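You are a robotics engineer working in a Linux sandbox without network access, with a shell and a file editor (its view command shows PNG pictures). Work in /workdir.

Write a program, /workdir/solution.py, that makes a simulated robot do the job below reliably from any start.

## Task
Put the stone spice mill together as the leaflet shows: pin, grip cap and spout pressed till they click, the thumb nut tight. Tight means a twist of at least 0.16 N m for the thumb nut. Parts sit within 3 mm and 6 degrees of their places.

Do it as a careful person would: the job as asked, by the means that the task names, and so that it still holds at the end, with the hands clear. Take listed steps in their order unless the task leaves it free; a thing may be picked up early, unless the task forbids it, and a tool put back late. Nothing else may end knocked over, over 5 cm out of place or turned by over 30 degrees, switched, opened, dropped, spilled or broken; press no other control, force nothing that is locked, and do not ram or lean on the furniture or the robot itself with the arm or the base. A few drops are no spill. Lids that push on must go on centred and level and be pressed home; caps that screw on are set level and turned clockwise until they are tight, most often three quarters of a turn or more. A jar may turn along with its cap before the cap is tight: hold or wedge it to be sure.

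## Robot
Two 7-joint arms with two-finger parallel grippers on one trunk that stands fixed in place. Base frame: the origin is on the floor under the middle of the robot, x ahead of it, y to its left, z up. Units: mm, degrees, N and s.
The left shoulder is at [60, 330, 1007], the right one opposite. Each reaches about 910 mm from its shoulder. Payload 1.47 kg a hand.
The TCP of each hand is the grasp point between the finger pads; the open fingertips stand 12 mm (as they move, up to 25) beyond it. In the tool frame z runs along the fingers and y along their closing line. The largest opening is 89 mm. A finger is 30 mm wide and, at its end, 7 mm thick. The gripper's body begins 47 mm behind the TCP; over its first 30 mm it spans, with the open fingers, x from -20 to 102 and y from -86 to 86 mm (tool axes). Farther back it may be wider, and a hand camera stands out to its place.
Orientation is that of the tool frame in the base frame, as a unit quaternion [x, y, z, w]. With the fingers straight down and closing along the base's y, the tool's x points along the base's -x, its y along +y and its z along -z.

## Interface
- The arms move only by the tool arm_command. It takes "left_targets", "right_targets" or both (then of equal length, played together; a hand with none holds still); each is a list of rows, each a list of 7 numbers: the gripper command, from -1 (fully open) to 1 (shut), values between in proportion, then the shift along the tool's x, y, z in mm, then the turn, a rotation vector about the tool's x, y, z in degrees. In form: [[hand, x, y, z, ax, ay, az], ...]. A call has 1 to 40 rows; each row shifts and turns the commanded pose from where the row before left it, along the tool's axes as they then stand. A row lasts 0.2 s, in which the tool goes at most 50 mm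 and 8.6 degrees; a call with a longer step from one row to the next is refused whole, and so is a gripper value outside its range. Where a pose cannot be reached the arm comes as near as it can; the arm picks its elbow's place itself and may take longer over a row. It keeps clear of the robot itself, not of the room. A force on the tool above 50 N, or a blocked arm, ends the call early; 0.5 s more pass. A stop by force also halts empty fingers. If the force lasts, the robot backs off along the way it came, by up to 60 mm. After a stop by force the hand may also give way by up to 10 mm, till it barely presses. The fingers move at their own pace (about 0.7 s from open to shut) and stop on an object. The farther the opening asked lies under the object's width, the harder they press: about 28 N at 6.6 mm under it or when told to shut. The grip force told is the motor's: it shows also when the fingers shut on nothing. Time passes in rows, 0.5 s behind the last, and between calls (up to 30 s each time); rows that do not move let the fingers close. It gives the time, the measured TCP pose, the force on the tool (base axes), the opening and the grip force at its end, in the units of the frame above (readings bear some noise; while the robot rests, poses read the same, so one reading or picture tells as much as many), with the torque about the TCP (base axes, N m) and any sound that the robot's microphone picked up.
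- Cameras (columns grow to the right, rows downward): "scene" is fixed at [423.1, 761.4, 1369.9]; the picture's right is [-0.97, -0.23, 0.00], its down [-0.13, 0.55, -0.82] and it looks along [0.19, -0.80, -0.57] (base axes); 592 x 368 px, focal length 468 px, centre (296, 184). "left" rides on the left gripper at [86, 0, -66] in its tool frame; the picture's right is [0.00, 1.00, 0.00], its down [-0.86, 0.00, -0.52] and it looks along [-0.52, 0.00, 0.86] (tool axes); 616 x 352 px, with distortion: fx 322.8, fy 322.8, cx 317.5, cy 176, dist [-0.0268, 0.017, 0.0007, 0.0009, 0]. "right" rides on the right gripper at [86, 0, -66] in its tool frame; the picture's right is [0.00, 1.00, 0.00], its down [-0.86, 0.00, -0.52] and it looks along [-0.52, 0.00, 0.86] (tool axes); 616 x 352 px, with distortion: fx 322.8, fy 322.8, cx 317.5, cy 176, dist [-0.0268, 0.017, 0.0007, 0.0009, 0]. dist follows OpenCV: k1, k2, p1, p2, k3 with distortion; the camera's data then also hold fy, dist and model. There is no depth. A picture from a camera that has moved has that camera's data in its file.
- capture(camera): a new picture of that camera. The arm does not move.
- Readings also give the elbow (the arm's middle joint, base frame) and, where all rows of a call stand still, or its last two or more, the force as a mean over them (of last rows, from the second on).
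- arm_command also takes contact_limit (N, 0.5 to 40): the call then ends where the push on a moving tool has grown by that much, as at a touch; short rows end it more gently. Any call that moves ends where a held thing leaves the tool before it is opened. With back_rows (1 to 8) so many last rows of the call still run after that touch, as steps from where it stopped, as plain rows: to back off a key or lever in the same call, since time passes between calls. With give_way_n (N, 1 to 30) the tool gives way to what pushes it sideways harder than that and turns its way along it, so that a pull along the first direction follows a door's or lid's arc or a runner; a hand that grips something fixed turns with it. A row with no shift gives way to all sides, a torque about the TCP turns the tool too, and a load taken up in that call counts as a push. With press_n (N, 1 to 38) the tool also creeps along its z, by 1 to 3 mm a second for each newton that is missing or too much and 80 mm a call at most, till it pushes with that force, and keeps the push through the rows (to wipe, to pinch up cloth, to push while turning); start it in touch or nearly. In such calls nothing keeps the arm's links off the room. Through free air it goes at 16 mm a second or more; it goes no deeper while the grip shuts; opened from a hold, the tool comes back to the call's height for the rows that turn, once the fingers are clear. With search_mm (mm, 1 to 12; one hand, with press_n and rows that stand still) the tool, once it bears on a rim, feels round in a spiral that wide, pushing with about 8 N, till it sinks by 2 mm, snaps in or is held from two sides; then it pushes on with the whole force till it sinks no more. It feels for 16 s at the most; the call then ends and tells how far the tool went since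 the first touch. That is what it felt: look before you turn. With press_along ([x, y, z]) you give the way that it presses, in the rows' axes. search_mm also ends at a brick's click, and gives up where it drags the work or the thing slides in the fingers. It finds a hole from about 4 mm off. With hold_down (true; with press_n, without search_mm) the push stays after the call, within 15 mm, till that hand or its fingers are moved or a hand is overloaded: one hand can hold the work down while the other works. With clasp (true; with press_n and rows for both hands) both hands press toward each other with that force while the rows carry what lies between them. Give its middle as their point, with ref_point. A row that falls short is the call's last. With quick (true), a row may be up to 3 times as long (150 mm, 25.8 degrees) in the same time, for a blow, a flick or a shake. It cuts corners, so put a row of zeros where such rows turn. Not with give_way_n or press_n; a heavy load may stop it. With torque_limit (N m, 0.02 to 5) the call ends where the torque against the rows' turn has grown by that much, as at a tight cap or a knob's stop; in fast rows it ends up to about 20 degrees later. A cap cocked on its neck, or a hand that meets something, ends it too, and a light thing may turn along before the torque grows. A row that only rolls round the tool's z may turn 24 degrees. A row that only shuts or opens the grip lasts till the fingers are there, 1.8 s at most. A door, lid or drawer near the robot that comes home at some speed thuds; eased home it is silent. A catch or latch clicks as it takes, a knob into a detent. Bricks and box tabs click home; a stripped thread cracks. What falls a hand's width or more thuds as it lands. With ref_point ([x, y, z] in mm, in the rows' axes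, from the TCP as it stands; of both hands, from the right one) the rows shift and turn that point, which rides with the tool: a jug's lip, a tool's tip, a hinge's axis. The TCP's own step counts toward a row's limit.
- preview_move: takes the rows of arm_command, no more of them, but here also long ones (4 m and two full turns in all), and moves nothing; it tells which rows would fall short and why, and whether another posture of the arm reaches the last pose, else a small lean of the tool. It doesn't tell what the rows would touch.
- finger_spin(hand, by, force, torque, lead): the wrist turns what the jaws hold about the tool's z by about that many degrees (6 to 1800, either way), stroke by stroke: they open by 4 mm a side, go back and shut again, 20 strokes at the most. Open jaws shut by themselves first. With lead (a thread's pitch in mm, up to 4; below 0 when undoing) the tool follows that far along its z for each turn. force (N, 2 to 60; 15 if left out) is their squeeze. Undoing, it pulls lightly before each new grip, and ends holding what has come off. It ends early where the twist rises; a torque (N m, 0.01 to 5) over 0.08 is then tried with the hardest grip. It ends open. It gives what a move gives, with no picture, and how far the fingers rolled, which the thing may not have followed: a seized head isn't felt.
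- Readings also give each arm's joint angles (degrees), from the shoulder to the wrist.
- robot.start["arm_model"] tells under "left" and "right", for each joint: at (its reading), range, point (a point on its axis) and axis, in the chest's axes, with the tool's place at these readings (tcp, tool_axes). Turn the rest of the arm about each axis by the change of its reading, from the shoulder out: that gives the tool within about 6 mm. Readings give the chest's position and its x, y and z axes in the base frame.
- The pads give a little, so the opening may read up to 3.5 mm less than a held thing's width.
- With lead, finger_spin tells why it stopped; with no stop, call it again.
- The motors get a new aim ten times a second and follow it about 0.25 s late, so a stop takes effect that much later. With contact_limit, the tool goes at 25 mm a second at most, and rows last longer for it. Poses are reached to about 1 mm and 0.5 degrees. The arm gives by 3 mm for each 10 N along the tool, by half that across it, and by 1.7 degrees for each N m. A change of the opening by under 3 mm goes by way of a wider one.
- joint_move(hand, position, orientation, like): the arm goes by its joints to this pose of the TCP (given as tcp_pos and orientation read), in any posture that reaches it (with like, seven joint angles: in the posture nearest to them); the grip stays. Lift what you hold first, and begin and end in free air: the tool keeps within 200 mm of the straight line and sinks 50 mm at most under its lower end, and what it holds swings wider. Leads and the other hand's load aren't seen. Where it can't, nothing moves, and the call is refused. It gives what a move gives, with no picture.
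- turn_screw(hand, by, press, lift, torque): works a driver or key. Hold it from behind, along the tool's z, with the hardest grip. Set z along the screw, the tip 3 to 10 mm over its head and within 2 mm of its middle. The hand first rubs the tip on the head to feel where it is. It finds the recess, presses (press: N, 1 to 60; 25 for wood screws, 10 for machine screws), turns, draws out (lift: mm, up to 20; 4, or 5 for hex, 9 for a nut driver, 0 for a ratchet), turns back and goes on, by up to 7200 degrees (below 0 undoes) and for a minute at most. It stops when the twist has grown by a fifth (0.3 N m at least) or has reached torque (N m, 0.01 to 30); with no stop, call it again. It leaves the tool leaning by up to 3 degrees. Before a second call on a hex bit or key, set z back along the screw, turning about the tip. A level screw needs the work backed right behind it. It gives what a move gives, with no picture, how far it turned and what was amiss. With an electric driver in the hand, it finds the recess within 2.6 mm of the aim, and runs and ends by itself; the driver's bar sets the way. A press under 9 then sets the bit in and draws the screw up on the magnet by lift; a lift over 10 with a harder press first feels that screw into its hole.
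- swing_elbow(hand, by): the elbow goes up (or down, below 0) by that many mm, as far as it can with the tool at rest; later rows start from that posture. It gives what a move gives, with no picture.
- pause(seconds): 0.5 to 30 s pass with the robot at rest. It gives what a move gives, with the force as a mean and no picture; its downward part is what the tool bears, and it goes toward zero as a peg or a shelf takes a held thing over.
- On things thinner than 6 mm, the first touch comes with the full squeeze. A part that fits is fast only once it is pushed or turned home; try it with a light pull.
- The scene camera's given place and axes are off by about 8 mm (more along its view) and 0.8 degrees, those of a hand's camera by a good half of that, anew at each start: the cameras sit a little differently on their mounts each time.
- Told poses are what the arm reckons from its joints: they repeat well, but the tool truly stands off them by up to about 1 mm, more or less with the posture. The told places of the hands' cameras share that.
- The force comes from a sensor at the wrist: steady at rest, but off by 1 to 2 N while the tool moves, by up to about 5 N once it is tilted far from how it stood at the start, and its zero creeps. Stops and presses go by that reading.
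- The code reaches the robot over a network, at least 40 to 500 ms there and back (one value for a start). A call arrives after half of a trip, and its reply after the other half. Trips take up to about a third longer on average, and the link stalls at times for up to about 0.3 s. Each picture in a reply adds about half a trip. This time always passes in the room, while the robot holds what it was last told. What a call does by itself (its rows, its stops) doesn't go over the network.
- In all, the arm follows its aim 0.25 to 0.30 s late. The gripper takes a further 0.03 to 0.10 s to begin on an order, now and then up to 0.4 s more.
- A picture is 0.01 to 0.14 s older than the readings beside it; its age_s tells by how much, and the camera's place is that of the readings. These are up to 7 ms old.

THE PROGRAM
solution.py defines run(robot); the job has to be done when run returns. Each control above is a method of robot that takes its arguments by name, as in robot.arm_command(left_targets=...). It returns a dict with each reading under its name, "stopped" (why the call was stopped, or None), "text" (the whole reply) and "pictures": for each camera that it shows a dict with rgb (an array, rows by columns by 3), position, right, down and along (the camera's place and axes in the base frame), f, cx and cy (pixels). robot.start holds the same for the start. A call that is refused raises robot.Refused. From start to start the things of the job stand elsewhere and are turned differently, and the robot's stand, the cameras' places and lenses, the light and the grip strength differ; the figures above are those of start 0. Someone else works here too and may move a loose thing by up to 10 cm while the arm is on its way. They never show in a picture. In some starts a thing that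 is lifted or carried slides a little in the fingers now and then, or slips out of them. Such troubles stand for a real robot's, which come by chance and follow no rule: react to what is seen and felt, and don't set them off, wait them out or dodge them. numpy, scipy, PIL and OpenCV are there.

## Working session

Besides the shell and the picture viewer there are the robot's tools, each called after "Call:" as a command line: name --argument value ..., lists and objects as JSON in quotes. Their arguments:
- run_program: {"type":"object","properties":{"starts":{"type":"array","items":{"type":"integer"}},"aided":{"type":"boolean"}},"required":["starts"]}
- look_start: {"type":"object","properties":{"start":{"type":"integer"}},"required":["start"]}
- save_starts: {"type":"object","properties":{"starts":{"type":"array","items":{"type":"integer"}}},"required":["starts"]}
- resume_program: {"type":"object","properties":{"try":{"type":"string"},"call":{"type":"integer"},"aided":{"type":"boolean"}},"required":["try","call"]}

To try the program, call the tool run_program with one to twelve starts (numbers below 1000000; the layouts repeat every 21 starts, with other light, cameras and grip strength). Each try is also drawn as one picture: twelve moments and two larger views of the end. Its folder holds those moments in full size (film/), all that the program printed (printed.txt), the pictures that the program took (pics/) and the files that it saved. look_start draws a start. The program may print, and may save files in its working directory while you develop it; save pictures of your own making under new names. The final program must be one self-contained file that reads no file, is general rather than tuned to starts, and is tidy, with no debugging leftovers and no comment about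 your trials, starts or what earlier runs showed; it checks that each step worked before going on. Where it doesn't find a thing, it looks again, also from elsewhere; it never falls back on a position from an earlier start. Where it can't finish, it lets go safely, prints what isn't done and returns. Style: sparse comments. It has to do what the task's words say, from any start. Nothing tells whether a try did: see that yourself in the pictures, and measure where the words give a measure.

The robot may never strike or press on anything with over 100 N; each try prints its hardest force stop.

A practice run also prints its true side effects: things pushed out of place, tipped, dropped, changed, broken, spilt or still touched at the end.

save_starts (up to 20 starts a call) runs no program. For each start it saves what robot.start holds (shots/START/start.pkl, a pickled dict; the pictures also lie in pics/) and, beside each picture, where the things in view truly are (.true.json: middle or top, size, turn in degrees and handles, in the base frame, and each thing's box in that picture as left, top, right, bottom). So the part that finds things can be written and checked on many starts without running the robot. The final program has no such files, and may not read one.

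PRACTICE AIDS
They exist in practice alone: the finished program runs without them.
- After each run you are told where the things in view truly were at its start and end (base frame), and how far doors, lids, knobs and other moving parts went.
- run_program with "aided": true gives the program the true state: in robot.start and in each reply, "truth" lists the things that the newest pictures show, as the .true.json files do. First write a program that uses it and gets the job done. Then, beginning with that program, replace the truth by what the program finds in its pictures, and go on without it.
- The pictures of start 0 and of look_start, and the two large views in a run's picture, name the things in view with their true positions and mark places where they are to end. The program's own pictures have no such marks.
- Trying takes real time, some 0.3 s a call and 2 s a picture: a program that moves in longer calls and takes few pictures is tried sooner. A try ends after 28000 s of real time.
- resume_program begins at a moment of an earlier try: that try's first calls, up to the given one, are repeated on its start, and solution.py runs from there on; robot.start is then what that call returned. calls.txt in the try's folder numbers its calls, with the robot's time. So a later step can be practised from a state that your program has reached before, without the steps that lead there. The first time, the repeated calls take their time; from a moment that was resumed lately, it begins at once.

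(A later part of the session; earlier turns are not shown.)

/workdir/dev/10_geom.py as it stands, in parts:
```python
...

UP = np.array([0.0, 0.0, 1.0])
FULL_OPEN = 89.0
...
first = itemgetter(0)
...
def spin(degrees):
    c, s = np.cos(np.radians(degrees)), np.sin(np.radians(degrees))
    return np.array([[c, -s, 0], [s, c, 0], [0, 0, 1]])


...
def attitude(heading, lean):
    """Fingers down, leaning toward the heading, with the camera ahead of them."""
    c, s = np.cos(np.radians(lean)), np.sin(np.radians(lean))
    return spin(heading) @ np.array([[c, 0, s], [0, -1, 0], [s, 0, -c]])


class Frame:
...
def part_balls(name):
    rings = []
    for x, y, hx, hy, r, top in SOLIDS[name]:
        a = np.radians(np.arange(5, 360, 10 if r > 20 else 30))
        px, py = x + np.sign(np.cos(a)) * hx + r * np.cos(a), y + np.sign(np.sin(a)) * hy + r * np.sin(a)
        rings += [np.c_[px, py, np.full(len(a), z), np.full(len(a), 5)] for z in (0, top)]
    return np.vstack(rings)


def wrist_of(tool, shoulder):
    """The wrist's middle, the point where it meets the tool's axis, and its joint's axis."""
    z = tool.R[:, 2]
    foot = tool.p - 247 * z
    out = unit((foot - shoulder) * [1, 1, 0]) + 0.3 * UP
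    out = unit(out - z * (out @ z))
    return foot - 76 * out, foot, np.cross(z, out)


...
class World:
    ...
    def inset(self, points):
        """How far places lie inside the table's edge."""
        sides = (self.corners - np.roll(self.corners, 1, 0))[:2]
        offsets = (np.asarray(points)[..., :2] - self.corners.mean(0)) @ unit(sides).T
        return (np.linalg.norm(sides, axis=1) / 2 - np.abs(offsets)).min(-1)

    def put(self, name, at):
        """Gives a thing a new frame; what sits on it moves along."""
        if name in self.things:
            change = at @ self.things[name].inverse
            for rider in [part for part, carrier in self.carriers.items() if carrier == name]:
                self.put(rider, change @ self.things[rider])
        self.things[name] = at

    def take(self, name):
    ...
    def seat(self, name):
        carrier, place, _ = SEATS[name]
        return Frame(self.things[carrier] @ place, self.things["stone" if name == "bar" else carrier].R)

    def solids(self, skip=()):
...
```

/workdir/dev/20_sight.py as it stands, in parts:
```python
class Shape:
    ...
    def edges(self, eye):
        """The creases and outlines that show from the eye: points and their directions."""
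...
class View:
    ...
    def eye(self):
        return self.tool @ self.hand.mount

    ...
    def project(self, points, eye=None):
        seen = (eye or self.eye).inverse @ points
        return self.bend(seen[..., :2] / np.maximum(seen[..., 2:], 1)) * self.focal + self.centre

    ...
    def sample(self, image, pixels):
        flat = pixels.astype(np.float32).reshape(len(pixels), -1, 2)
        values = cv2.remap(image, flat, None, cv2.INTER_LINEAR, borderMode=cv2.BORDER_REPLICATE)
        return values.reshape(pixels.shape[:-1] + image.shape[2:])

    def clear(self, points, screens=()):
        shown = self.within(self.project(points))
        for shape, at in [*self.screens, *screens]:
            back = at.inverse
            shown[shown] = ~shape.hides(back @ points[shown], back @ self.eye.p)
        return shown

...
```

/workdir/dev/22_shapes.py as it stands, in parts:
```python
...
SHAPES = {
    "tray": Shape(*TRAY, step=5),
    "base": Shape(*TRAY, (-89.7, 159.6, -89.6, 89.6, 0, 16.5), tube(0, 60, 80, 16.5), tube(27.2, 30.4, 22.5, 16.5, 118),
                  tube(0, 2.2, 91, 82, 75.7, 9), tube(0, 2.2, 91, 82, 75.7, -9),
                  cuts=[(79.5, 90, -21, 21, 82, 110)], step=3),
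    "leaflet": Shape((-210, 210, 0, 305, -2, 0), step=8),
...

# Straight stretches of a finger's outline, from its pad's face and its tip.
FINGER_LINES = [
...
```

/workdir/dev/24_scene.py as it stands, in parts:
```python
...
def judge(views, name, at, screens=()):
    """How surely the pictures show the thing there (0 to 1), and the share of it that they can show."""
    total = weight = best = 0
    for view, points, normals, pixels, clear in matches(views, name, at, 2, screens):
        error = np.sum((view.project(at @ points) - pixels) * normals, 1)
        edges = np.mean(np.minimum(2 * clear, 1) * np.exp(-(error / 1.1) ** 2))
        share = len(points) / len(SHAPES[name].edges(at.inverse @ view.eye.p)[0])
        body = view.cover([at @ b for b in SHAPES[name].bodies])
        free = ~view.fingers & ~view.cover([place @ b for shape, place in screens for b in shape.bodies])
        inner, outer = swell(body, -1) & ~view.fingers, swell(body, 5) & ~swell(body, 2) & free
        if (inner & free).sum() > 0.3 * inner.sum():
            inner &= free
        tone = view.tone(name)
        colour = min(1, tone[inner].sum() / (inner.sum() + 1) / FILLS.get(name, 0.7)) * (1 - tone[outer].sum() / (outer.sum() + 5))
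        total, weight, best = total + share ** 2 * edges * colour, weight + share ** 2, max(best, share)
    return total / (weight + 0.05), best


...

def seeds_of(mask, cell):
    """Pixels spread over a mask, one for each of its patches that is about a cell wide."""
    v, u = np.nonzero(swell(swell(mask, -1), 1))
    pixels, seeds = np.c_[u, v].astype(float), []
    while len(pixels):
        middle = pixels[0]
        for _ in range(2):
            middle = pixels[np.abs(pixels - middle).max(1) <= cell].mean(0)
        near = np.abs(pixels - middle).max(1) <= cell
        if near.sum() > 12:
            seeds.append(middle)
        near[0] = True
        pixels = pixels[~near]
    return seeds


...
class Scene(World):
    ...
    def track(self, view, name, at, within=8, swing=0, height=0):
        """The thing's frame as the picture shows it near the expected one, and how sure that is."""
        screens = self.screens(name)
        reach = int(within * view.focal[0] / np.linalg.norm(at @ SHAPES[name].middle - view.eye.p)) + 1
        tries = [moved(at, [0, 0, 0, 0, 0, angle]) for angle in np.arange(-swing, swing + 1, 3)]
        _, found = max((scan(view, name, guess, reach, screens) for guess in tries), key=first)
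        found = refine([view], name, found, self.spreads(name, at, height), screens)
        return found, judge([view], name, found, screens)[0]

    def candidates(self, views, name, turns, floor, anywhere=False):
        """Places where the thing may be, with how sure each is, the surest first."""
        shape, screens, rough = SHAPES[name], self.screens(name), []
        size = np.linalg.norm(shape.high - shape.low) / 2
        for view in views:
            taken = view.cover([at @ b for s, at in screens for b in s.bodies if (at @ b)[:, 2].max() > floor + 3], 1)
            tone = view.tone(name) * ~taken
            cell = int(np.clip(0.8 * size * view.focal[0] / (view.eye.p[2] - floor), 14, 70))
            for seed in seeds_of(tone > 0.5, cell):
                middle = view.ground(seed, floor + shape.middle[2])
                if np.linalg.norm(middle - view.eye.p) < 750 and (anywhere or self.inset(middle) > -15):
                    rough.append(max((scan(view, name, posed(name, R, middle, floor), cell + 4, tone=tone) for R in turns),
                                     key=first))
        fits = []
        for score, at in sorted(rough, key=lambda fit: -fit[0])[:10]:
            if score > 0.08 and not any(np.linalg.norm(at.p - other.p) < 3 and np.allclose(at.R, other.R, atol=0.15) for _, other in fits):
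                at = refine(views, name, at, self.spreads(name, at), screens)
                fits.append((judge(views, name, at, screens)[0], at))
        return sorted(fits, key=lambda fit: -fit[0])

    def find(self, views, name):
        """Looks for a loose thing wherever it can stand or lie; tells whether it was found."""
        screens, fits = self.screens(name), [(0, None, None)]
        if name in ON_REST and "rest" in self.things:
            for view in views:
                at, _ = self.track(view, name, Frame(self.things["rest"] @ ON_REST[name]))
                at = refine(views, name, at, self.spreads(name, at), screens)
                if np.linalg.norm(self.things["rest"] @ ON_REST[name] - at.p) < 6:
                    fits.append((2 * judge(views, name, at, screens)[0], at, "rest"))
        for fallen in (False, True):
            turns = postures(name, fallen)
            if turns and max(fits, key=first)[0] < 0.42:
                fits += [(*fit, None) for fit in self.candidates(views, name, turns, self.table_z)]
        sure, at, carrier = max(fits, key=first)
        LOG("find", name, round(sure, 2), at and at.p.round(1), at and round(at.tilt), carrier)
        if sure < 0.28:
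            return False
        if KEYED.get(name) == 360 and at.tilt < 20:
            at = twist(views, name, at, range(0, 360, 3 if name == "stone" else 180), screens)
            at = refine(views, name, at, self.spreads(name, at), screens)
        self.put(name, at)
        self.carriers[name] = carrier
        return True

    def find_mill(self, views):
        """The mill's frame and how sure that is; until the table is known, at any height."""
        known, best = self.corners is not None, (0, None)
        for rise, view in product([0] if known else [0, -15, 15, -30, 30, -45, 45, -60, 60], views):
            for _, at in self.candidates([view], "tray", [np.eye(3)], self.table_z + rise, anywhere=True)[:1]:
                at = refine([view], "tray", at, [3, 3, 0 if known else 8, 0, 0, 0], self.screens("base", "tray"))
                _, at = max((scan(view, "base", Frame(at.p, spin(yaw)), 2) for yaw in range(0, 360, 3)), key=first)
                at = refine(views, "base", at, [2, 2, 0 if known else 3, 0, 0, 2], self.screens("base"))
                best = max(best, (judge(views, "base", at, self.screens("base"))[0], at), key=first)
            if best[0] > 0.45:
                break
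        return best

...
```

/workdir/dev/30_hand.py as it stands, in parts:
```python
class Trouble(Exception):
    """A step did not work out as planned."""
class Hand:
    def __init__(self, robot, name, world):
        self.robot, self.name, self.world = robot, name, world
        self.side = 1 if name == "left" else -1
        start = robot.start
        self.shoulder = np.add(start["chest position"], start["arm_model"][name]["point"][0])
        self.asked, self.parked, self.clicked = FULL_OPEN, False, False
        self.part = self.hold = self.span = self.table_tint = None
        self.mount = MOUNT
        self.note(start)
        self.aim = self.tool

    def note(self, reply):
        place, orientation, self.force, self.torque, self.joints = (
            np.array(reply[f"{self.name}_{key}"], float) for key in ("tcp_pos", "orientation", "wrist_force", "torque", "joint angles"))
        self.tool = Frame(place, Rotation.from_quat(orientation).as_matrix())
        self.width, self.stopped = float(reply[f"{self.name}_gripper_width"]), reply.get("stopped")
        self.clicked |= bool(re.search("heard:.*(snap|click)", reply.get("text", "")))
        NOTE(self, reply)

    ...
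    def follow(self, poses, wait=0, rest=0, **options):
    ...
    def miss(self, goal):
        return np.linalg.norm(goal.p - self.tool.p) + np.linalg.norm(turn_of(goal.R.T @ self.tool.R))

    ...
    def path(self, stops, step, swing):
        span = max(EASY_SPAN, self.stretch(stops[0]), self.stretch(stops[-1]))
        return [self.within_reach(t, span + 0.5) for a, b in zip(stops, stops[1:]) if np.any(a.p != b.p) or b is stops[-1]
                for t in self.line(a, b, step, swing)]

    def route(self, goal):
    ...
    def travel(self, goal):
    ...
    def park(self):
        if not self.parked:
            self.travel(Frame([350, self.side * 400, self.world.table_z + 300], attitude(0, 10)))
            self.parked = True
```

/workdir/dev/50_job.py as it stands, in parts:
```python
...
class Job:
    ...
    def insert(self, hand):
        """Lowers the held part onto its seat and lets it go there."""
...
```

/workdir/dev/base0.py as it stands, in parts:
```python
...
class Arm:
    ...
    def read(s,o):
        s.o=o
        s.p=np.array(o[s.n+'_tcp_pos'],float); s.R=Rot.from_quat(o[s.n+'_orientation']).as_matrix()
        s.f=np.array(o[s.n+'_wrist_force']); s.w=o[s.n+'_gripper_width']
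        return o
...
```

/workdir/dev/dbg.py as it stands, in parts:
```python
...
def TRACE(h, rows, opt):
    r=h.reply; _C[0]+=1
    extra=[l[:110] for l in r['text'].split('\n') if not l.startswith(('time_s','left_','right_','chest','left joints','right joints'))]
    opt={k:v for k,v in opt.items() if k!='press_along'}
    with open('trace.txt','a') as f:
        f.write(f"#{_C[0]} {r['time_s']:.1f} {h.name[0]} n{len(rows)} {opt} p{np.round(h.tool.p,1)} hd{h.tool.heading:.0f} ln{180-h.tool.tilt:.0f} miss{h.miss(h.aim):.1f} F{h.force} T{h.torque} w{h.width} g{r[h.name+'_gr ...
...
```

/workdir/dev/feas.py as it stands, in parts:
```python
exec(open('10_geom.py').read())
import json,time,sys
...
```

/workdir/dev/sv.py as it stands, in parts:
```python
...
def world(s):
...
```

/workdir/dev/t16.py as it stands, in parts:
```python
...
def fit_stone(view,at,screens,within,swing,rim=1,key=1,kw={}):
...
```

```bash
cd /workdir/dev; cat t16.py; cat ex4.py ex6.py; cat t13.py pw.py sv.py; cat off.py | head -40; ls ../runs; cat ../runs/012_start*/log.txt | head -150
```

```text
from lib import *
def keyhole(r=19.9,w=7.8,l=31.5):
    a=np.linspace(np.arcsin(w/r)+.06,np.pi-np.arcsin(w/r)-.06,22); arc=np.c_[np.cos(a),np.sin(a)]
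    rows=[np.c_[r*arc,arc]]+[[(s*x,w,0,1) for x in np.arange(19.5,l-.5,.7)] for s in (1,-1)]+[[(l,y,1,0) for y in np.arange(-w+1,w-.5,1.2)]]
    half=np.vstack(rows); both=np.vstack([half,-half])
    return np.insert(both[:,:2],2,26.4,1),np.insert(both[:,2:],2,0,1)
def fit_stone(view,at,screens,within,swing,rim=1,key=1,kw={}):
    P,N=keyhole(**kw); a=np.radians(np.arange(0,360,4)); out=np.c_[np.cos(a),np.sin(a),0*a]
    eye=at.inverse@view.eye.p; facing=np.sum(out*unit(eye-60*out),1)
    R=out*59.8+np.where(facing[:,None]<0,24,0)*UP; ok=(facing<-0.1)|((facing>0.1)&(at.p[2]<760))
    scr=[*screens,(SHAPES['stone'],at)]
    def free(P,N): return view.clear(at@(P+2*N+0.6*UP),scr)&view.clear(at@(P-2*N+(P[:,2:]>0)*3*UP+(P[:,2:]==0)*(2.6*N+3*UP)),scr)
    k=free(P,N); P,N=P[k],N[k]; ok&=free(R,out); R,RN=R[ok],out[ok]
    if len(P)<20: return at,0,0,0
    shade=np.log(view.rgb.sum(-1)+40); tint=view.tint
    def score(changes,gap):
        c,s=np.cos(np.radians(changes[:,2:])),np.sin(np.radians(changes[:,2:]))
        def px(p): return view.project(at@np.stack([c*p[:,0]-s*p[:,1]+changes[:,:1],s*p[:,0]+c*p[:,1]+changes[:,1:2],0*c+p[:,2]],-1))
        sh=cv2.GaussianBlur(shade,(0,0),gap*view.focal[0]/np.linalg.norm(eye)*.6)
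        e=np.clip(view.sample(sh,px(P+gap*N))-view.sample(sh,px(P-gap*N)),-.5,.5).sum(1)*key
        if len(R):
            d=np.linalg.norm(view.sample(tint,px(R+gap*RN))-view.sample(tint,px(R-gap*RN)),axis=-1)
            e=e+rim*(d/(d.max(0)+.1)).sum(1)*.4
        return e/(len(P)+len(R))
    best=np.zeros(3); span=np.array([within,within,swing],float)
    for step,gap in ((1.5,1.8),(.6,1),(.25,.7),(.1,.6)):
        grid=best+np.array(list(product(*[np.arange(-np.ceil(s/d),np.ceil(s/d)+1)*d for s,d in zip(span,(step,step,2*step))])))
        sc=score(grid,gap); best=grid[sc.argmax()]; span=np.array([1,1,2])*step*1.2
    return at@Frame([*best[:2],0],spin(best[2])),sc.max(),len(P),len(R)
if __name__=='__main__':
  ims=[]
  for s in (5,9,19):
    L=[l.split() for l in open(f'../runs/012_start{s}/log.txt')]
    ks=sorted({int(l[2][1:]) for l in L if l[3:5] in (['pick','stone'],['placed','stone'],['held','bar'],['held','stone']) or l[3]=='centre'})[:10]
    for k in ks:
        v,W=pic(12,s,k); t=v.truth['stone']; t=Frame(t.p-0.9*UP*(t.p[2]<740),t.R); t0=time.time()
        if v.held and v.held[0]!='stone': v.screens.append((SHAPES[v.held[0]],v.held[1]))
        b=W.things['base']; m=''
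        if t.p[2]>800:
            b,q=W.track(v,'base',Frame([*b.p[:2],W.table_z],b.R),10,0,.5); W.put('base',b)
            if t.p[2]<840: t=Frame([*t.p[:2],b.p[2]+104],t.R)
        g=t@Frame([1.3,-2,0],spin(4)); out=''
        for kw in (dict(),dict(rim=0)):
            f,q,n1,n2=fit_stone(v,g,W.screens('stone'),5,9,**kw)
            out+=f' | {(t.inverse@f).p[:2]} {wrap(f.yaw-t.yaw):5.1f} q{q:.2f}'
            if not kw: f0=f
        print(s,k,round(t.p[2]),out,n1,n2,'vs mill',(b.inverse@f0).p[:2] if t.p[2]>800 else '', 'mill err',(t.R.T@(b.p-v.truth['base'].p)) if t.p[2]>800 else '',f'{time.time()-t0:.1f}s')
        if s in (5,9):
            a=np.arange(-36,36,.2); X=np.stack(np.meshgrid(a,-a[70:-70],26.4),-1)[:,:,0]; im=(255*(v.sample(v.rgb,v.project(f0@X))[...,::-1]/255)**.7).astype(np.uint8).copy()
            for p in keyhole()[0][::2]: im[int((22-p[1])*5),int((36+p[0])*5)]=(0,255,0)
            ims.append(im)
  show(ims,4)

def bare(robot,name,W):
    h=Hand.__new__(Hand); h.robot,h.name,h.world=robot,name,W; h.side=1 if name=='left' else -1; h.shoulder=np.array([60,330*h.side,1007.])
    h.asked,h.parked,h.clicked=FULL_OPEN,False,False; h.part=h.hold=h.span=h.table_tint=None; h.mount=MOUNT; h.note(robot.start); h.aim=h.tool; return h
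def TRUE(h,*names):
    o=h.robot.capture(camera=h.name); _C[0]+=1
    return [(t['name'][:9],t['centre'],t['yaw']) for t in o['truth'] if NAMES.get(t['name']) in names]
def run(robot):
    W=Scene(730); h=bare(robot,'left',W); h.asked=36
    point=np.array([713.7,97.3,886.95]); pose=lambda hd,s=0: grasp_at(point-s*UP,27,hd,6)
    LOG('begin',h.tool.p,pose(50).p,TRUE(h,'nut','pin','bar'))
    h.asked=22.5; h.follow([pose(a) for a in np.linspace(50,-50,14)],wait=3); LOG('stroke',TRUE(h,'nut','pin','bar'))
    limit=0.06
    for k in range(3):
        h.asked=36; h.follow([pose(a) for a in np.linspace(h.tool.heading,50,7)],wait=2,rest=1,quick=True)
        h.open_to(0,4); LOG('shut',h.width,h.torque,TRUE(h,'nut'))
        for i in range(16):
            a0=h.tool.heading
            if a0<-45: break
            st=h.follow([pose(a0-a) for a in (2.5,5,7.5,10)],torque_limit=limit)
            LOG(k,'limit',round(limit,2),st,'turned',round(a0-h.tool.heading,1),'hd',round(h.tool.heading,1),h.width,h.torque,TRUE(h,'nut','pin','bar'),re.findall('heard.*',h.reply['text']))
            if st: limit=min(limit+0.04,0.7)
    h.asked=36; h.move(h.aim+35*UP,wait=2,rest=2)

def run(robot):
    W=Scene(730); H=[Hand(robot,n,W) for n in ('left','right')]
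    for h in H:
        g=Frame([350,h.side*400,1030],attitude(0,10))
        r=robot.joint_move(hand=h.name,position=g.p.tolist(),orientation=Rotation.from_matrix(g.R).as_quat().tolist(),like=[14*h.side,-46,0,146,0,70,14*h.side])
        h.note(r); LOG('jm',h.tool.p-g.p,h.miss(g),h.joints,r['text'][-200:].replace('\n',' ')); h.aim=h.tool
    h=H[0]; base=Frame([650,200,980],attitude(-20,20)); h.move(base,40,rest=2)
    rng=np.random.default_rng(1)
    def raw(g,**o):
        a=h.aim; rows=[]; 
        for t in h.line(a,g,15):
            rows.append([-1.,*(a.R.T@(t.p-a.p)),*turn_of(a.R.T@t.R)]); a=t
        h.note(robot.arm_command(left_targets=[list(map(float,r)) for r in rows+[[-1]+STILL]*2],**o)); h.aim=g
        return (h.tool.p-g.p).round(1),turn_of(h.tool.R@g.R.T).round(2)
    for sync in (0,1):
      for size in (1,40):
        for k in range(9):
            if sync: h.aim=h.tool
            LOG('sync',sync,'size',size,*raw(base+size*(-1)**k*np.array([.3,.3,.8])))
    for k in range(6):
        h.aim=h.tool; LOG('contact',*raw(base+20*(-1)**k*UP,contact_limit=5))
from pw import *
for s in sys.argv[1:]:
    W,P,V=pworld(s); out=f'{s}: '; t00=time.time()
    def LOG(*a):
        global out; out+=' '.join(map(str,a[1:])).replace("'",'').replace(' None','')
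    for n in SEATS:
        t0=time.time()
        try:
            for k in range(3):
                g,st=P.choose(n,W.seat(n))
                if st is None: break
                W.things[n]=st; out+=' THEN '
        except Trouble as e: out+=' FAIL'
        out+=f' ({time.time()-t0:.0f}s)'*(time.time()-t0>3)+' | '
        W.things[n]=W.seat(n)
        if n=='nut': h,l,a,b=P.strokes(W.seat(n).p+5*UP); out+=f'strokes {h.name[0]} L{l} {a-b:.0f} | '; W.things[n]=W.seat(n)-7.5*UP
    print(out,f'{time.time()-t00:.0f}s',flush=True)
from sv import *
class PH(Hand):
    def __init__(s,n,W):
        s.name,s.world=n,W; s.side=1 if n=='left' else -1; s.shoulder=np.array([60,330*s.side,1007.]); s.part=None; s.parked=False
def pworld(s,upto=None):
    W,H,V,T=world(s); lf=W.things['leaflet']; W.things=dict(T); W.things['leaflet']=lf; W.table_z=730
    for n in SEATS:
        if n==upto or upto is None: break
        W.things[n]=W.seat(n)-(7.5*UP if n=='nut' else 0)
    return W,Planner(W,[PH(n,W) for n in ('left','right')]),V
from lib import *
def world(s):
    th,corners,tz,m=pickle.load(open(f'/tmp/sv{s}.pkl','rb')); W=Scene(tz); W.corners=corners; W.things={k:Frame(*f) for k,f in th.items()}
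    H={}; V=[]; T={}
    for n in ('left','right'):
        h=FH(n); h.mount=Frame(*m[n][:2]); h.table_tint=m[n][2]; H[n]=h
        V+=[load(f,h) for f in sorted(glob.glob(f'../runs/011_start{s}/*{n}_survey*.pkl'))]
    for v in V: T.update(v.truth)
    return W,H,V,T
import pickle,glob,numpy as np,cv2,sys
from scipy.spatial.transform import Rotation as Rot
from scipy.optimize import least_squares
np.set_printoptions(precision=2,suppress=True,linewidth=160)
CAMP=np.array([86,0,-66.]); CAMR=Rot.from_matrix(np.array([[0,1,0],[-0.8563,0,-0.5165],[-0.5165,0,0.8563]]).T).as_matrix()
CAL={'left':([0.04,-0.04,-0.33],[-3.64,-5.18,-4.52]),'right':([0.44,0.15,-0.36],[-1.13,-4.14,14.47])}
class V:
    def __init__(s,f):
        o=pickle.load(open(glob.glob(f)[0],'rb')); n=list(o['pictures'])[0]; P=o['pictures'][n]; s.n=n; s.o=o
        s.K=np.array([[P['f'],0,P['cx']],[0,P['fy'],P['cy']],[0,0,1]]); s.D=np.array(P['dist']); s.rgb=P['rgb'] if 'rgb' in P else cv2.imdecode(P['png'],1)
        if 'last' in o:
            l=o['last'];R=Rot.from_quat(l[n+'_orientation']).as_matrix(); C,p=R@CAMR,l[n+'_tcp_pos']+R@CAMP
        else:
            C=Rot.from_matrix(np.stack([P['right'],P['down'],P['along']],1)).as_matrix()@Rot.from_rotvec([0,0,0.0025]).as_matrix(); p=P['position']+([1.1,1.2,0] if n=='left' else np.array([-.4,.2,0]))
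        s.C=C@Rot.from_rotvec(np.radians(CAL[n][0])).as_matrix(); s.p=p+C@CAL[n][1]
    def proj(s,X):
        X=np.asarray(X,float); c=(X.reshape(-1,3)-s.p)@s.C; x=c[:,:2]/c[:,2:]; r2=(x**2).sum(1,keepdims=True); k1,k2,p1,p2,_=s.D
        d=x*(1+k1*r2+k2*r2**2)+np.c_[2*p1*x[:,0]*x[:,1]+p2*(r2[:,0]+2*x[:,0]**2),p1*(r2[:,0]+2*x[:,1]**2)+2*p2*x[:,0]*x[:,1]]
        return (d*[s.K[0,0],s.K[1,1]]+s.K[:2,2]).reshape(X.shape[:-1]+(2,))
    def warp(s,o,ex,ey,half,sc,grid=10):
        hx,hy=half if hasattr(half,'__len__') else (half,half)
        a=np.arange(-hx*sc,hx*sc)/sc; b=np.arange(-hy*sc,hy*sc)/sc
        X=np.asarray(o,float)+a[None,:,None]*np.array(ex,float)-b[:,None,None]*np.array(ey,float)
        uv=s.proj(X).astype(np.float32); im=cv2.remap(s.rgb,uv[...,0],uv[...,1],cv2.INTER_CUBIC)[...,::-1].copy()
        im=(255*(im/255.)**.7).astype(np.uint8)
        for k in range(-200,201,grid):
            for l in range(-200,201,grid):
                cv2.drawMarker(im,(int((k+hx)*sc),int((l+hy)*sc)),(0,255,0) if k or l else (0,0,255),cv2.MARKER_CROSS,5 if k and l else 9,1)
        return im
    def top(s,c,half,sc,yaw=-90,grid=10):
        a=np.radians(yaw); return s.warp(c,[np.cos(a),np.sin(a),0],[-np.sin(a),np.cos(a),0],half,sc,grid)
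    def side(s,c,half,sc,grid=10):
        d=np.asarray(c,float)-s.p; d[2]=0; d/=np.linalg.norm(d); return s.warp(c,[d[1],-d[0],0],[0,0,1],half,sc,grid)
def show(ims,cols,f='/tmp/m.png'):
    h=max(i.shape[0] for i in ims); w=max(i.shape[1] for i in ims)
    ims=[cv2.copyMakeBorder(i,0,h-i.shape[0],0,w-i.shape[1],0) for i in ims]
    while len(ims)%cols: ims.append(ims[0]*0)
    cv2.imwrite(f,np.vstack([np.hstack(ims[i:i+cols]) for i in range(0,len(ims),cols)]))
002_start1
004_start0
005_start0
006_start0
007_start0
008_start0
009_start0
009_start11
009_start12
010_start0
010_start11
010_start12
010_start5
011_start0
011_start1
011_start10
011_start12
011_start13
011_start15
011_start19
011_start3
011_start4
011_start5
011_start8
011_start9
012_start0
012_start19
012_start5
012_start9
013_start5
014_start5
015_start5
016_start5
54s #22 p9 find stone 0.51 [709.8 287.2 729.7] 0 None
54s #22 p9 find rest 0.73 [ 715.3 -214.6  729.7] 0 None
54s #22 p9 find cup 0.51 [ 865.9 -223.8  729.7] 0 None
54s #22 p9 find sieve 0.67 [ 691.8 -139.2  729.7] 0 None
54s #22 p9 find spout 0.83 [ 573.7 -237.3  729.7] 0 None
54s #22 p9 find bar 0.69 [596.4 285.9 729.7] 0 None
54s #22 p9 find grip 0.75 [557.1 272.6 729.7] 0 None
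54s #22 p9 find cap 0.82 [578.7 -40.2 729.7] 0 None
54s #22 p9 find nut 0.62 [ 559.  -159.2  729.7] 0 None
54s #22 p9 find spacer 0.77 [597.  203.5 729.7] 0 None
54s #22 p9 find pin 0.89 [ 792.1 -214.6  734.7] 0 rest
54s #22 p9 find steel 1.47 [ 720.3 -214.7  742.7] 0 rest
54s #22 p9 find leather 1.63 [ 655.6 -214.5  742.7] 0 rest
54s #22 p9 survey 729.7 {'base': 0.9, 'stone': 1.5, 'rest': 0.6, 'cup': 0.4, 'sieve': 1.2, 'spout': 0.8, 'bar': 1.1, 'grip': 0.7, 'cap': 1.0, 'nut': 0.8, 'spacer': 0.6, 'pin': 2.1, 'steel': 0.5, 'leather': 0.9}
54s #22 p9 plan pin 3.0 (('right', 0, 21, 0), 6) None
83s #24 p10  pick pin [-1.8 -0.4  0. ] 0.0 0.31 true[-0.3  0.   0.3]
90s #26 p10  shut 9.4 [0.3 0.9 1. ] [-1.1  0.1 -0.7]
98s #29 p11  held pin [-0.   0.   7.4] 0.0 true[-0.7 -0.4 -0.1]
98s #29 p11  mill [ 0.4 -0.9  0.3] -0.2 0.7
103s #30 p11  down pin [ 0.6  0.6 20.2] [-1.1 -0.8 -0.7] False
107s #31 p11  felt [-0.  -0.2 -0.4] [-0.4 -1.  -0.5] True
110s #33 p12  mill [-0.3 -0.   0.1] 0.0 0.69
110s #33 p12  placed pin [ 0.  -0.1 -0.2] 0.49 true[-0.4  0.1 -0. ]
110s #33 p12 plan spacer 5.4 (('left', 0, 21, 0), -2) None
122s #36 p13  pick spacer [ 0.9 -0.4  0. ] 0.0 0.61 true[-0.8 -0.1  0.3]
128s #38 p13  shut 19.2 [-0.8 -0.1  0. ] [ 0.2 -0.1  0.3]
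134s #41 p14  held spacer [-0.  -0.   1.3] 0.32 true[-0.6 -0.1 -0.4]
134s #41 p14  mill [0.2 0.4 0.4] 0.2 0.71
142s #42 p14  down spacer [ 0.4 -0.9 -0.7] [-0.6  0.3  3.4] False
145s #44 p15  mill [0.1 0.1 0.1] -0.2 0.72
145s #44 p15  placed spacer [-0.  -0.1 -1.5] 0.67 true[-0.7 -1.4 -0.5]
145s #44 p15 plan stone 1.6 (('left', 0, 14, 0), -57) None
150s #46 p16  pick stone [ 0.3 -0.5  0. ] 8.4 0.54 true[-0.5 -1.   0.3] yaw-6.0
160s #48 p16  shut 8.0 [-0.   0.3 -0.4] [1.4 1.5 0.5]
166s #51 p17  held stone [-0.   0.1 -3.9] 0.14 true[-1.7 -0.7 -1.8] yaw-6.3 tilt1
166s #51 p17  mill [-0.1  0.1 -0.2] 0.1 0.67
174s #52 p17  down stone [-0.4  0.  -0.1] [-0.6  0.2 -4.2] False
174s #53 p18  mill [-0.4  0.  -0.4] -0.1 0.64
174s #53 p18  centre [ 0.29 -1.87  0.  ] 1.6 0.4 [-2.1 -0.3 -0.1]
177s #55 p19  mill [ 0.3 -0.3  0.2] 0.1 0.64
177s #55 p19  centre [-0.07  0.36 -0.  ] 1.3 0.48 [ 0.5  0.1 -0.9]
182s #57 p20  mill [0.2 0.2 0.2] 0.0 0.75
182s #57 p20  placed stone [ 0.1 -0.  -1.1] 0.53 true[-0.  -0.5 -0.5] yaw-6.6
182s #57 p20 plan bar 7.4 (('left', 1, 7, 270), 0) None
189s #59 p21  pick bar [ 0.1 -0.1  0. ] 0.3 0.79 true[ 0.5 -0.8  0.3] yaw-0.4
194s #61 p21  shut 59.8 [-0.6  0.1  0.7] [-0.2 -0.3  0.3]
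201s #63 p21 TROUBLE bar the drive bar slipped out of the fingers
206s #66 p22 find bar 0.89 [624.  241.2 729.7] 0 None
206s #66 p22 plan bar 7.4 (('left', 1, 7, 270), 2) None
211s #68 p23  pick bar [-0.2 -0.8  0. ] -0.1 0.81 true[ 0.3 -0.4  0.3] yaw-0.2
217s #70 p23  shut 59.8 [ 0.9 -0.3  0.2] [-0.2 -0.1  0.4]
225s #73 p24  held bar [-0.  -0.  -0.7] 0.81 true[ 0.2  0.1 -0.7] yaw-0.4
225s #73 p24  mill [-0.5  0.   0.1] -0.0 0.7
225s #73 p24  on stone [0.5 0.3 0. ] -3.7 0.26 [ -0.4   0.8 104.2]
230s #74 p24  down bar [-0.1 -0.4 21.7] [-0.8 -0.1 -0.1] False
234s #75 p24  felt [-0.3 -0.   9.6] [-0.1 -0.6  0.9] False
239s #76 p24  felt [-0.  -0.3  9.6] [-1.9  0.1  4.5] False
243s #79 p25  held bar [-0.   0.  -0.6] 0.74 true[ 0.1 -0.1 -0.1] yaw0.2 tilt1
243s #79 p25  mill [ 0.2 -0.   0.2] -0.1 0.71
243s #79 p25  on stone [0.5 0.5 0. ] -1.6 0.25 [ -0.6   0.9 104.2]
249s #80 p25  down bar [-0.1  0.2  9.6] [-0.9 -0.1  0.6] False
253s #81 p25  felt [0.1 0.  9.4] [-0.6 -0.7  4.1] False
258s #82 p25  felt [0.  0.3 9.4] [-1.1  0.2  3.3] False
263s #86 p26  held bar [-0.  -0.  -3.3] 0.73 true[ 0.7 -0.  -2.9] yaw-0.2
266s #88 p27  held bar [-0.  0.  0.] 0.76 true[ 0.6 -0.5  1.6] yaw-0.3 tilt1
266s #88 p27  mill [ 0.2  0.1 -0.6] 0.0 0.71
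266s #88 p27  on stone [0.5 0.4 0. ] -1.4 0.22 [ -0.5   0.8 104.2]
272s #89 p27  down bar [ 0.1  0.4 22.2] [-0.7 -0.4  0.6] False
276s #90 p27  felt [-1.   0.3  9. ] [-1.  -0.7  0.9] False
280s #91 p27  felt [-0.7 -0.6  8.6] [-2.4  0.3  4.8] False
283s #92 p27 TROUBLE bar the drive bar does not go on
292s #96 p28  held bar [0. 0. 0.] 0.71 true[ 0.6 -0.3  0.7] yaw-0.2 tilt2
299s #98 p28 plan bar 7.4 (('left', 1, 7, 270), 6) None
301s #100 p29  pick bar [ 1.  -0.6  0. ] 0.1 0.83 true[ 0.7 -0.2  0.3] yaw-0.3
306s #102 p29  shut 59.8 [0.2 0.1 0.6] [-0.5 -0.2  0.4]
313s #105 p30  held bar [-0.  -0.  -0.2] 0.74 true[ 0.2 -0.5  0.2] yaw0.2
313s #105 p30  mill [-0.1 -0.1  0.5] 0.0 0.7
313s #105 p30  on stone [ 0.4 -0.1  0. ] 3.8 0.23 [ -0.    0.8 104.2]
318s #106 p30  down bar [ 0.  -0.1 22. ] [-0.7 -0.2  0.7] False
322s #107 p30  felt [-0.9 -0.2  8.6] [-0.5  0.   1.2] False
327s #108 p30  felt [-0.1 -0.5  8.9] [-1.8  0.   3.6] False
332s #112 p31  held bar [-0.  -0.   0.2] 0.64 true[-0.2 -0.7  0.3] yaw0.4 tilt2
332s #112 p31  mill [ 0.1  0.1 -0.2] -0.1 0.71
332s #112 p31  on stone [0.5 0.3 0. ] -1.4 0.23 [ -0.4   0.9 104.2]
338s #113 p31  down bar [-0.1  0.2  9. ] [-0.5 -0.6  1. ] False
343s #114 p31  felt [-0.2 -0.4  8.8] [-1.3  0.2  3.2] False
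347s #115 p31  felt [-0.1 -0.5  8.8] [-2.   0.5  4.7] False
351s #118 p32  held bar [-0.  -0.   0.2] 0.65 true[ 0.1  0.1 -0.3] yaw-0.5 tilt2
351s #118 p32  mill [-0.3 -0.2  0. ] -0.1 0.71
351s #118 p32  on stone [0.6 0.2 0. ] -0.6 0.22 [ -0.3   0.9 104.2]
357s #119 p32  down bar [-0.2  0.2  9.1] [-0.5 -0.9  0.5] False
361s #120 p32  felt [-0.2  0.2  9.1] [-2.1  0.1  4.6] False
366s #121 p32  felt [-0.4  0.1  9. ] [-1.2  0.   3.8] False
368s #122 p32 TROUBLE bar the drive bar does not go on
376s #125 p33  held bar [-0.  -0.   0.2] 0.54 true[-0.3 -0.1  0.6] yaw-0.2 tilt2
383s #127 p33 plan bar 7.4 (('left', 1, 7, 270), 6) None
385s #129 p34  pick bar [-1.3 -0.6  0. ] 0.3 0.81 true[-0.  -0.3  0.3] yaw-0.4
390s #131 p34  shut 59.8 [-0.4 -0.  -0.3] [-0.5 -0.7  0.4]
397s #134 p35  held bar [-0.   0.  -0.1] 0.74 true[ 0.6 -0.9  0.2] yaw-0.7
397s #134 p35  mill [-0.   0.1 -0.1] 0.2 0.71
397s #134 p35  on stone [0.5 0.3 0. ] -1.9 0.22 [ -0.4   0.9 104.2]
402s #135 p35  down bar [-0.8  0.   9.4] [-0.4 -1.4  1.4] False
407s #136 p35  felt [-0.4  0.2  9.4] [-0.9 -1.2  4.2] False
411s #137 p35  felt [-0.5  0.2  9.4] [ 0.2 -1.5  3.3] False
415s #140 p36  held bar [-0.   0.  -0.2] 0.75 true[ 0.1  0.  -0.1] yaw-0.2
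415s #140 p36  mill [-0.1 -0.1  0.2] -0.0 0.7
415s #140 p36  on stone [0.5 0.1 0. ] -4.0 0.27 [ -0.2   0.8 104.2]
421s #141 p36  down bar [-0.6  0.2  9.4] [-0.5 -1.2  0.5] False
426s #142 p36  felt [-0.7  0.1  9.3] [-1.3 -1.2  3.6] False
430s #143 p36  felt [-0.6  0.1  9.3] [-1.7 -0.6  4.4] False
434s #146 p37  held bar [-0.  -0.  -0.1] 0.75 true[ 0.7 -0.1  0.3] yaw-0.6
434s #146 p37  mill [ 0.3 -0.1 -0.1] -0.0 0.71
434s #146 p37  on stone [0.5 0.4 0. ] -3.7 0.27 [ -0.5   0.9 104.2]
440s #147 p37  down bar [-0.3  0.6  9.4] [-0.9 -1.1  1.5] False
444s #148 p37  felt [-0.8 -0.4  9.2] [-2.1 -0.7  3.6] False
449s #149 p37  felt [-0.1  0.4  9.2] [-1.4 -1.   4. ] False
451s #150 p37 TROUBLE bar the drive bar does not go on
459s #153 p38  held bar [-0.   0.  -0.2] 0.63 true[0.6 0.2 0.5] yaw-0.6
465s #155 p38 plan bar 7.4 (('left', 1, 7, 270), 6) None
467s #157 p39  pick bar [-0.8  0.5  0. ] 0.5 0.77 true[ 0.5 -0.3  0.3] yaw-1.1
473s #159 p39  shut 59.8 [-0.5  0.1 -0.5] [-0.9 -0.6  0.6]
480s #162 p40  held bar [-0.  -0.  -0.2] 0.77 true[ 0.4 -0.2 -0.4] yaw-0.7
480s #162 p40  mill [-0.1  0.1  0.2] 0.1 0.7
480s #162 p40  on stone [0.5 0.1 0. ] -1.4 0.23 [ -0.2   0.9 104.2]
485s #163 p40  down bar [ 0.2 -0.7 21.9] [-1.4 -0.5  1.3] False
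493s #164 p40  felt [-1.6 -0.2  8.8] [ 0.  -0.7  1.3] False
498s #165 p40  felt [-1.7 -0.3  8.7] [-0.8 -0.1  4.2] False
502s #168 p41  held bar [-0.   0.   0.1] 0.63 true[ 0.1 -0.9 -0.2] yaw-0.6 tilt1
502s #168 p41  mill [ 0.1 -0.  -0.4] -0.1 0.71
502s #168 p41  on stone [0.6 0.4 0. ] -2.7 0.25 [ -0.5   1.  104.2]
507s #169 p41  down bar [0.1 0.  9.3] [-0.2 -1.   1.5] False
512s #170 p41  felt [0.5 0.1 9.2] [-1.4 -0.7  4.6] False
516s #171 p41  felt [0.4 0.  9.2] [-0.8 -0.9  3.4] False
520s #174 p42  held bar [-0.  -0.   0.1] 0.68 true[0.6 0.1 0. ] yaw-0.4 tilt1
520s #174 p42  mill [-0.2 -0.   0.1] 0.1 0.7
520s #174 p42  on stone [0.5 0.1 0. ] -1.3 0.23 [ -0.2   0.9 104.2]
526s #175 p42  down bar [-0.1  0.3  9.1] [-0.6 -0.8  1.7] False
530s #176 p42  felt [0.1 0.1 9.1] [-0.7 -0.6  3.7] False
535s #177 p42  felt [0.2 0.1 9.2] [-0.4 -0.5  4. ] False
537s #178 p42 TROUBLE bar the drive bar does not go on
545s #181 p43  held bar [-0. -0.  0.] 0.53 true[ 0.1 -0.   0.3] yaw-0.3 tilt1
552s #183 p43 plan bar 7.4 (('left', 1, 7, 270), 6) None
554s #185 p44  pick bar [-1.2  0.3  0. ] -0.1 0.81 true[ 0.9 -0.1  0.3] yaw-0.2
560s #187 p44  shut 59.8 [-0.1 -0.1 -0.3] [-0.6 -0.5  1.2]
566s #190 p45  held bar [-0.  -0.  -0.5] 0.78 true[ 0.8 -0.5  0.2] yaw0.3
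566s #190 p45  mill [ 0.3  0.3 -0.2] -0.1 0.7
566s #190 p45  on stone [ 0.5 -0.   0. ] 4.1 0.24 [-1.000e-01  8.000e-01  1.042e+02]
571s #191 p45  down bar [ 1.1  0.  35.4] [-1.  -0.6  1.7] False
574s #192 p45  felt [-0.1 -0.8 22.2] [-1.5 -0.2  1.9] False
578s #193 p45  felt [-1.5 -0.9  9.5] [-0.2 -0.6  2.1] False
```

View /workdir/start0/pics/000_scene.png

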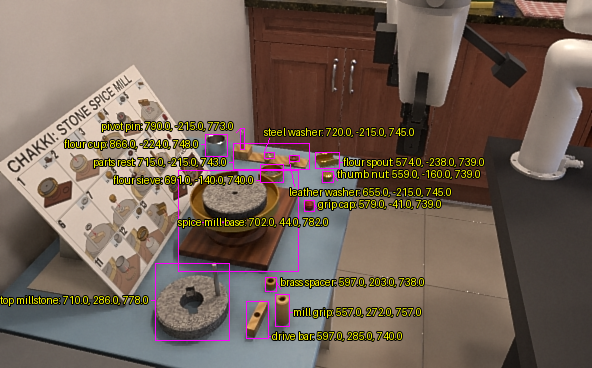

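```bash
cd /workdir/dev; mkdir -p old/v12; cp [0-9][0-9]_*.py old/v12/
python3 - <<'EOF'
import re
def sub(f,a,b,n=1):
    s=open(f).read(); assert s.count(a)>=1,(f,a); open(f,'w').write(s.replace(a,b) if n==0 else s.replace(a,b,n))
sub('10_geom.py','np.full(len(a), 5)] for z in (0, top)]','np.full(len(a), 5)] for z in (-8, top)]')
sub('10_geom.py','''    def put(self, name, at):
        """Gives a thing a new frame; what sits on it moves along."""
        if name in self.things:
            change = at @ self.things[name].inverse
            for rider in [part for part, carrier in self.carriers.items() if carrier == name]:
                self.put(rider, change @ self.things[rider])
        self.things[name] = at
''','''    def riders(self, name):
        return [rider for part, carrier in self.carriers.items() if carrier == name for rider in (part, *self.riders(part))]

    def put(self, name, at):
        """Gives a thing a new frame; what sits on it moves along."""
        change = at @ self.things.get(name, at).inverse
        self.things.update({rider: change @ self.things[rider] for rider in self.riders(name)})
        self.things[name] = at
''')
sub('10_geom.py','''        return Frame(self.things[carrier] @ place, self.things["stone" if name == "bar" else carrier].R)
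''','''        at = self.things[carrier] @ Frame(place)
        if name == "bar":
            stone = self.things["stone"]
            return Frame(at.p + np.clip(stone.p - at.p, -0.4, 0.4) * LEVEL, stone.R)
        return at
''')
sub('10_geom.py','UP = np.array([0.0, 0.0, 1.0])','UP, LEVEL = np.array([0.0, 0.0, 1.0]), np.array([1.0, 1.0, 0.0])')
sub('22_shapes.py','''# Straight stretches''','''
def keyhole(radius=19.8, half_width=7.55, half_length=30.75, height=25.9):
    """The outline of the stone's eye and slot: points, and normals that point into the stone."""
    gap = np.arcsin(half_width / radius) + 0.06
    half = [(radius * np.cos(a), radius * np.sin(a), np.cos(a), np.sin(a)) for a in np.linspace(gap, np.pi - gap, 22)]
    half += [(side * x, half_width, 0, 1) for side in (1, -1) for x in np.arange(19.5, half_length - 0.5, 0.7)]
    half += [(half_length, y, 1, 0) for y in np.arange(1 - half_width, half_width - 0.5, 1.2)]
    both = np.vstack([half, np.negative(half)])
    return np.insert(both[:, :2], 2, height, 1), np.insert(both[:, 2:], 2, 0, 1)


# Straight stretches''')
sub('24_scene.py','''        share = len(points) / len(SHAPES[name].edges(at.inverse @ view.eye.p)[0])
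''','''        share = min(1, len(points) / min(300, len(SHAPES[name].edges(at.inverse @ view.eye.p)[0])))
''')
sub('24_scene.py','''def seeds_of(''','''def fit_stone(view, at, within, swing, screens):
    """The stone's frame from the dark keyhole in its speckled top, and how sure that is."""
    points, normals = keyhole()
    screens = [*screens, (SHAPES["stone"], at)]
    shown = view.clear(at @ (points + 2 * normals + 1.1 * UP), screens) & view.clear(at @ (points - 2 * normals + 3 * UP), screens)
    if shown.sum() < 20:
        return at, 0
    points, normals, shade = points[shown], normals[shown], np.log(view.rgb.sum(-1) + 40)
    best, spans = np.zeros(3), np.array([within, within, swing])
    for step, gap in ((1.5, 1.8), (0.6, 1), (0.25, 0.7), (0.1, 0.6)):
        steps = step * np.array([1, 1, 2])
        grid = best + steps * list(product(*(range(-n, n + 1) for n in np.ceil(spans / steps).astype(int))))
        turns, shifts = np.array([spin(-angle) for angle in grid[:, 2]]), (grid * LEVEL)[:, None]
        soft = cv2.GaussianBlur(shade, (0, 0), 0.6 * gap * view.focal[0] / np.linalg.norm(view.eye.p - at.p))
        outer, inner = (view.sample(soft, view.project(at @ ((points + side * normals) @ turns + shifts))) for side in (gap, -gap))
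        score = np.clip(outer - inner, -0.5, 0.5).mean(1)
        best, spans = grid[score.argmax()], 1.2 * steps
    return at @ Frame(best * LEVEL, spin(best[2])), 1.6 * score.max()


def seeds_of(''')
sub('24_scene.py','''        screens = self.screens(name)
        reach = int(''','''        screens = self.screens(name)
        if name == "stone":
            return fit_stone(view, at, within, swing, screens)
        reach = int(''')
sub('24_scene.py','''    def candidates(self, views, name, turns, floor, anywhere=False):
        """Places where the thing may be, with how sure each is, the surest first."""
        shape, screens, rough = SHAPES[name], self.screens(name), []''','''    def candidates(self, views, name, turns, floor, screens):
        """Places where the thing may be, with how sure each is, the surest first."""
        shape, rough = SHAPES[name], []''')
sub('24_scene.py','(anywhere or self.inset(middle) > -15)','(self.corners is None or self.inset(middle) > -15)')
sub('24_scene.py','self.candidates(views, name, turns, self.table_z)]','self.candidates(views, name, turns, self.table_z, screens)]')
sub('24_scene.py','''        known, best = self.corners is not None, (0, None)
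''','''        known, best, screens = "base" in self.things, (0, None), self.screens("base", *self.riders("base"))
''')
sub('24_scene.py','self.table_z + rise, anywhere=True)[:1]','self.table_z + rise, screens)[:1]')
sub('24_scene.py','0, 0, 0], self.screens("base", "tray"))','0, 0, 0], screens)')
sub('24_scene.py','0, 0, 2], self.screens("base"))','0, 0, 2], screens)')
sub('24_scene.py','(judge(views, "base", at, self.screens("base"))[0], at)','(judge(views, "base", at, screens)[0], at)')
sub('30_hand.py','''            self.aim = self.tool
        if self.part and''','''            self.aim = self.tool
        elif np.any(steps):
            trust = min(1, 0.3 + np.linalg.norm(np.array(steps)[:, :3], axis=1).sum() / 200)
            self.aim = self.aim + trust * (self.tool.p - self.aim.p)
        if self.part and''')
sub('30_hand.py','''        if not self.parked:
            self.travel(Frame([350, self.side * 400, self.world.table_z + 300], attitude(0, 10)))
            self.parked = True
''','''        """Goes to the side, and there takes the arm's plain posture again."""
        if self.parked:
            return
        home = Frame([350, self.side * 400, self.world.table_z + 300], attitude(0, 10))
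        self.follow(self.path(self.route(home), 40, 7), rest=2)
        if self.stopped or np.linalg.norm(self.tool.p - home.p) > 80:
            raise Trouble(f"the {self.name} hand did not get out of the way")
        if abs(self.joints[2]) > 25 or self.miss(home) > 8:
            self.note(self.robot.joint_move(
                hand=self.name, position=home.p.tolist(), orientation=Rotation.from_matrix(home.R).as_quat().tolist(),
                like=[14 * self.side, -46, 0, 146, 0, 70, 14 * self.side]))
            TRACE(self, [], {"joint_move": 1})
            self.aim = self.tool
        self.parked = True
''')
EOF
grep -n "\[1, 1, 0\]" [0-9]*.py | wc -l; sed -i 's/\* \[1, 1, 0\]/* LEVEL/g' [0-9]*.py; grep -h "^#[0-9]" ../runs/012_start9/trace.txt | awk '{print $1,$2,$3,$4}' | head -3; grep -o "^#[0-9]* [0-9.]* [lr] .*q\[[^]]*\]" ../runs/012_start9/trace.txt | sed 's/{.*}//; s/F\[.*q\[/q[/' | awk 'NR%6==0' | head -60
```

```text
4
#1 7.5 l n34
#3 10.3 l n9
#5 13.0 l n6
#11 22.7 l n17  p[ 349.6  398.9 1029.8] hd0 ln10 miss1.3 q[-12, -45, -2, 146, 1, 69, -14]
#22 45.8 r n17  p[ 350.1 -399.2 1030.7] hd0 ln10 miss1.4 q[2, -46, -12, 146, -8, 70, -6]
#30 95.3 r n19  p[687.   94.2 871.2] hd30 ln21 miss4.3 q[36, 50, -2, 67, 0, 43, 4]
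#38 115.4 l n5  p[566.8 209.4 782.8] hd-60 ln21 miss1.1 q[9, 21, 3, 127, 41, 23, -86]
#47 141.8 l n3  p[683.3 272.5 794. ] hd-61 ln14 miss1.1 q[2, 38, 0, 96, 18, 41, -72]
#57 163.7 l n11  p[642.5  95.1 977.1] hd-90 ln14 miss1.1 q[10, 28, 10, 80, 9, 68, -74]
#66 185.8 l n21  p[685.3  94.3 908.5] hd1 ln6 miss25.9 q[22, 38, -1, 75, -2, 62, 23]
#73 206.0 l n17  p[684.8  93.7 894.9] hd0 ln7 miss0.5 q[22, 38, 0, 77, -3, 59, 23]
#80 226.7 l n17  p[684.9  93.7 895.2] hd1 ln7 miss0.6 q[22, 38, 0, 77, -3, 59, 24]
#87 242.9 l n3  p[668.7 272.  786.5] hd1 ln7 miss1.2 q[8, 36, -2, 100, 1, 38, 6]
#95 262.3 l n17  p[684.5  93.5 894.3] hd-0 ln7 miss0.7 q[21, 38, 1, 77, -3, 58, 23]
#102 281.7 l n17  p[684.6  93.5 894.7] hd0 ln7 miss0.4 q[21, 38, 1, 78, -4, 58, 24]
#109 299.3 l n17  p[684.7  93.6 894.5] hd0 ln8 miss0.9 q[21, 37, 1, 79, -4, 56, 24]
#116 315.6 l n3  p[669.  271.3 786.7] hd1 ln7 miss1.1 q[7, 36, -2, 101, 0, 37, 6]
#124 334.4 l n5  p[684.7  94.2 894. ] hd1 ln7 miss13.4 q[20, 38, 1, 78, -4, 58, 24]
#131 352.5 l n17  p[685.6  93.6 894. ] hd0 ln7 miss0.5 q[20, 38, 1, 77, -4, 59, 24]
#138 378.9 l n17  p[684.3  93.2 894. ] hd0 ln8 miss0.6 q[21, 37, 1, 79, -5, 56, 24]
#145 394.9 l n3  p[669.4 272.2 786.7] hd1 ln7 miss0.9 q[7, 36, -2, 100, 0, 37, 6]
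#153 413.9 l n5  p[686.   94.1 894.7] hd1 ln7 miss13.5 q[20, 38, 1, 77, -4, 59, 24]
#160 434.6 l n17  p[686.2  94.1 894.7] hd0 ln7 miss0.6 q[20, 38, 1, 77, -4, 59, 24]
#167 453.3 l n7  p[685.9  93.9 943.2] hd1 ln7 miss1.9 q[20, 36, 1, 72, -4, 66, 24]
#175 469.7 l n8  p[668.9 274.  764.2] hd0 ln7 miss1.5 q[7, 38, -1, 101, 0, 34, 6]
#182 490.4 l n17  p[684.8  93.4 894.5] hd0 ln7 miss0.4 q[20, 38, 2, 78, -5, 58, 24]
#189 509.3 l n7  p[685.1  93.9 942.1] hd0 ln7 miss3.0 q[20, 36, 2, 73, -4, 64, 24]
#196 527.4 l n7  p[685.7  93.4 941.7] hd0 ln7 miss3.6 q[20, 36, 2, 72, -4, 65, 24]
#204 544.3 l n8  p[669.1 271.9 765.1] hd0 ln7 miss1.1 q[6, 38, -1, 101, 0, 34, 6]
#211 565.3 l n17  p[684.4  93.6 895. ] hd0 ln7 miss0.5 q[20, 38, 2, 78, -4, 58, 24]
#218 584.0 l n7  p[684.5  93.  943. ] hd1 ln7 miss2.5 q[21, 36, 2, 72, -4, 65, 24]
#225 602.5 l n6  p[684.   94.  989.8] hd0 ln7 miss2.7 q[20, 35, 2, 66, -4, 72, 23]
#233 618.3 l n3  p[668.7 272.8 765.3] hd0 ln7 miss0.8 q[6, 38, -1, 101, 0, 34, 6]
#240 639.8 l n7  p[684.1  93.7 943.6] hd0 ln7 miss2.1 q[20, 36, 2, 73, -4, 65, 24]
#247 658.0 l n3  p[684.2  94.4 942.7] hd1 ln7 miss2.9 q[20, 36, 2, 72, -4, 65, 24]
#254 680.2 l n21  p[667.  272.4 786.1] hd0 ln7 miss2.5 q[6, 35, -1, 101, -1, 37, 7]
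#262 693.1 l n5  p[666.7 272.6 787.2] hd1 ln7 miss1.2 q[6, 35, -1, 101, -1, 37, 7]
#269 713.6 l n3  p[684.3  93.3 945.7] hd0 ln7 miss0.8 q[20, 36, 2, 72, -4, 66, 24]
#277 748.0 l n21  p[685.1  93.7 907.5] hd0 ln7 miss25.2 q[20, 38, 2, 76, -4, 60, 24]
#284 768.0 l n10  p[668.9 272.7 764.5] hd1 ln7 miss2.9 q[6, 38, -1, 100, -1, 35, 7]
```

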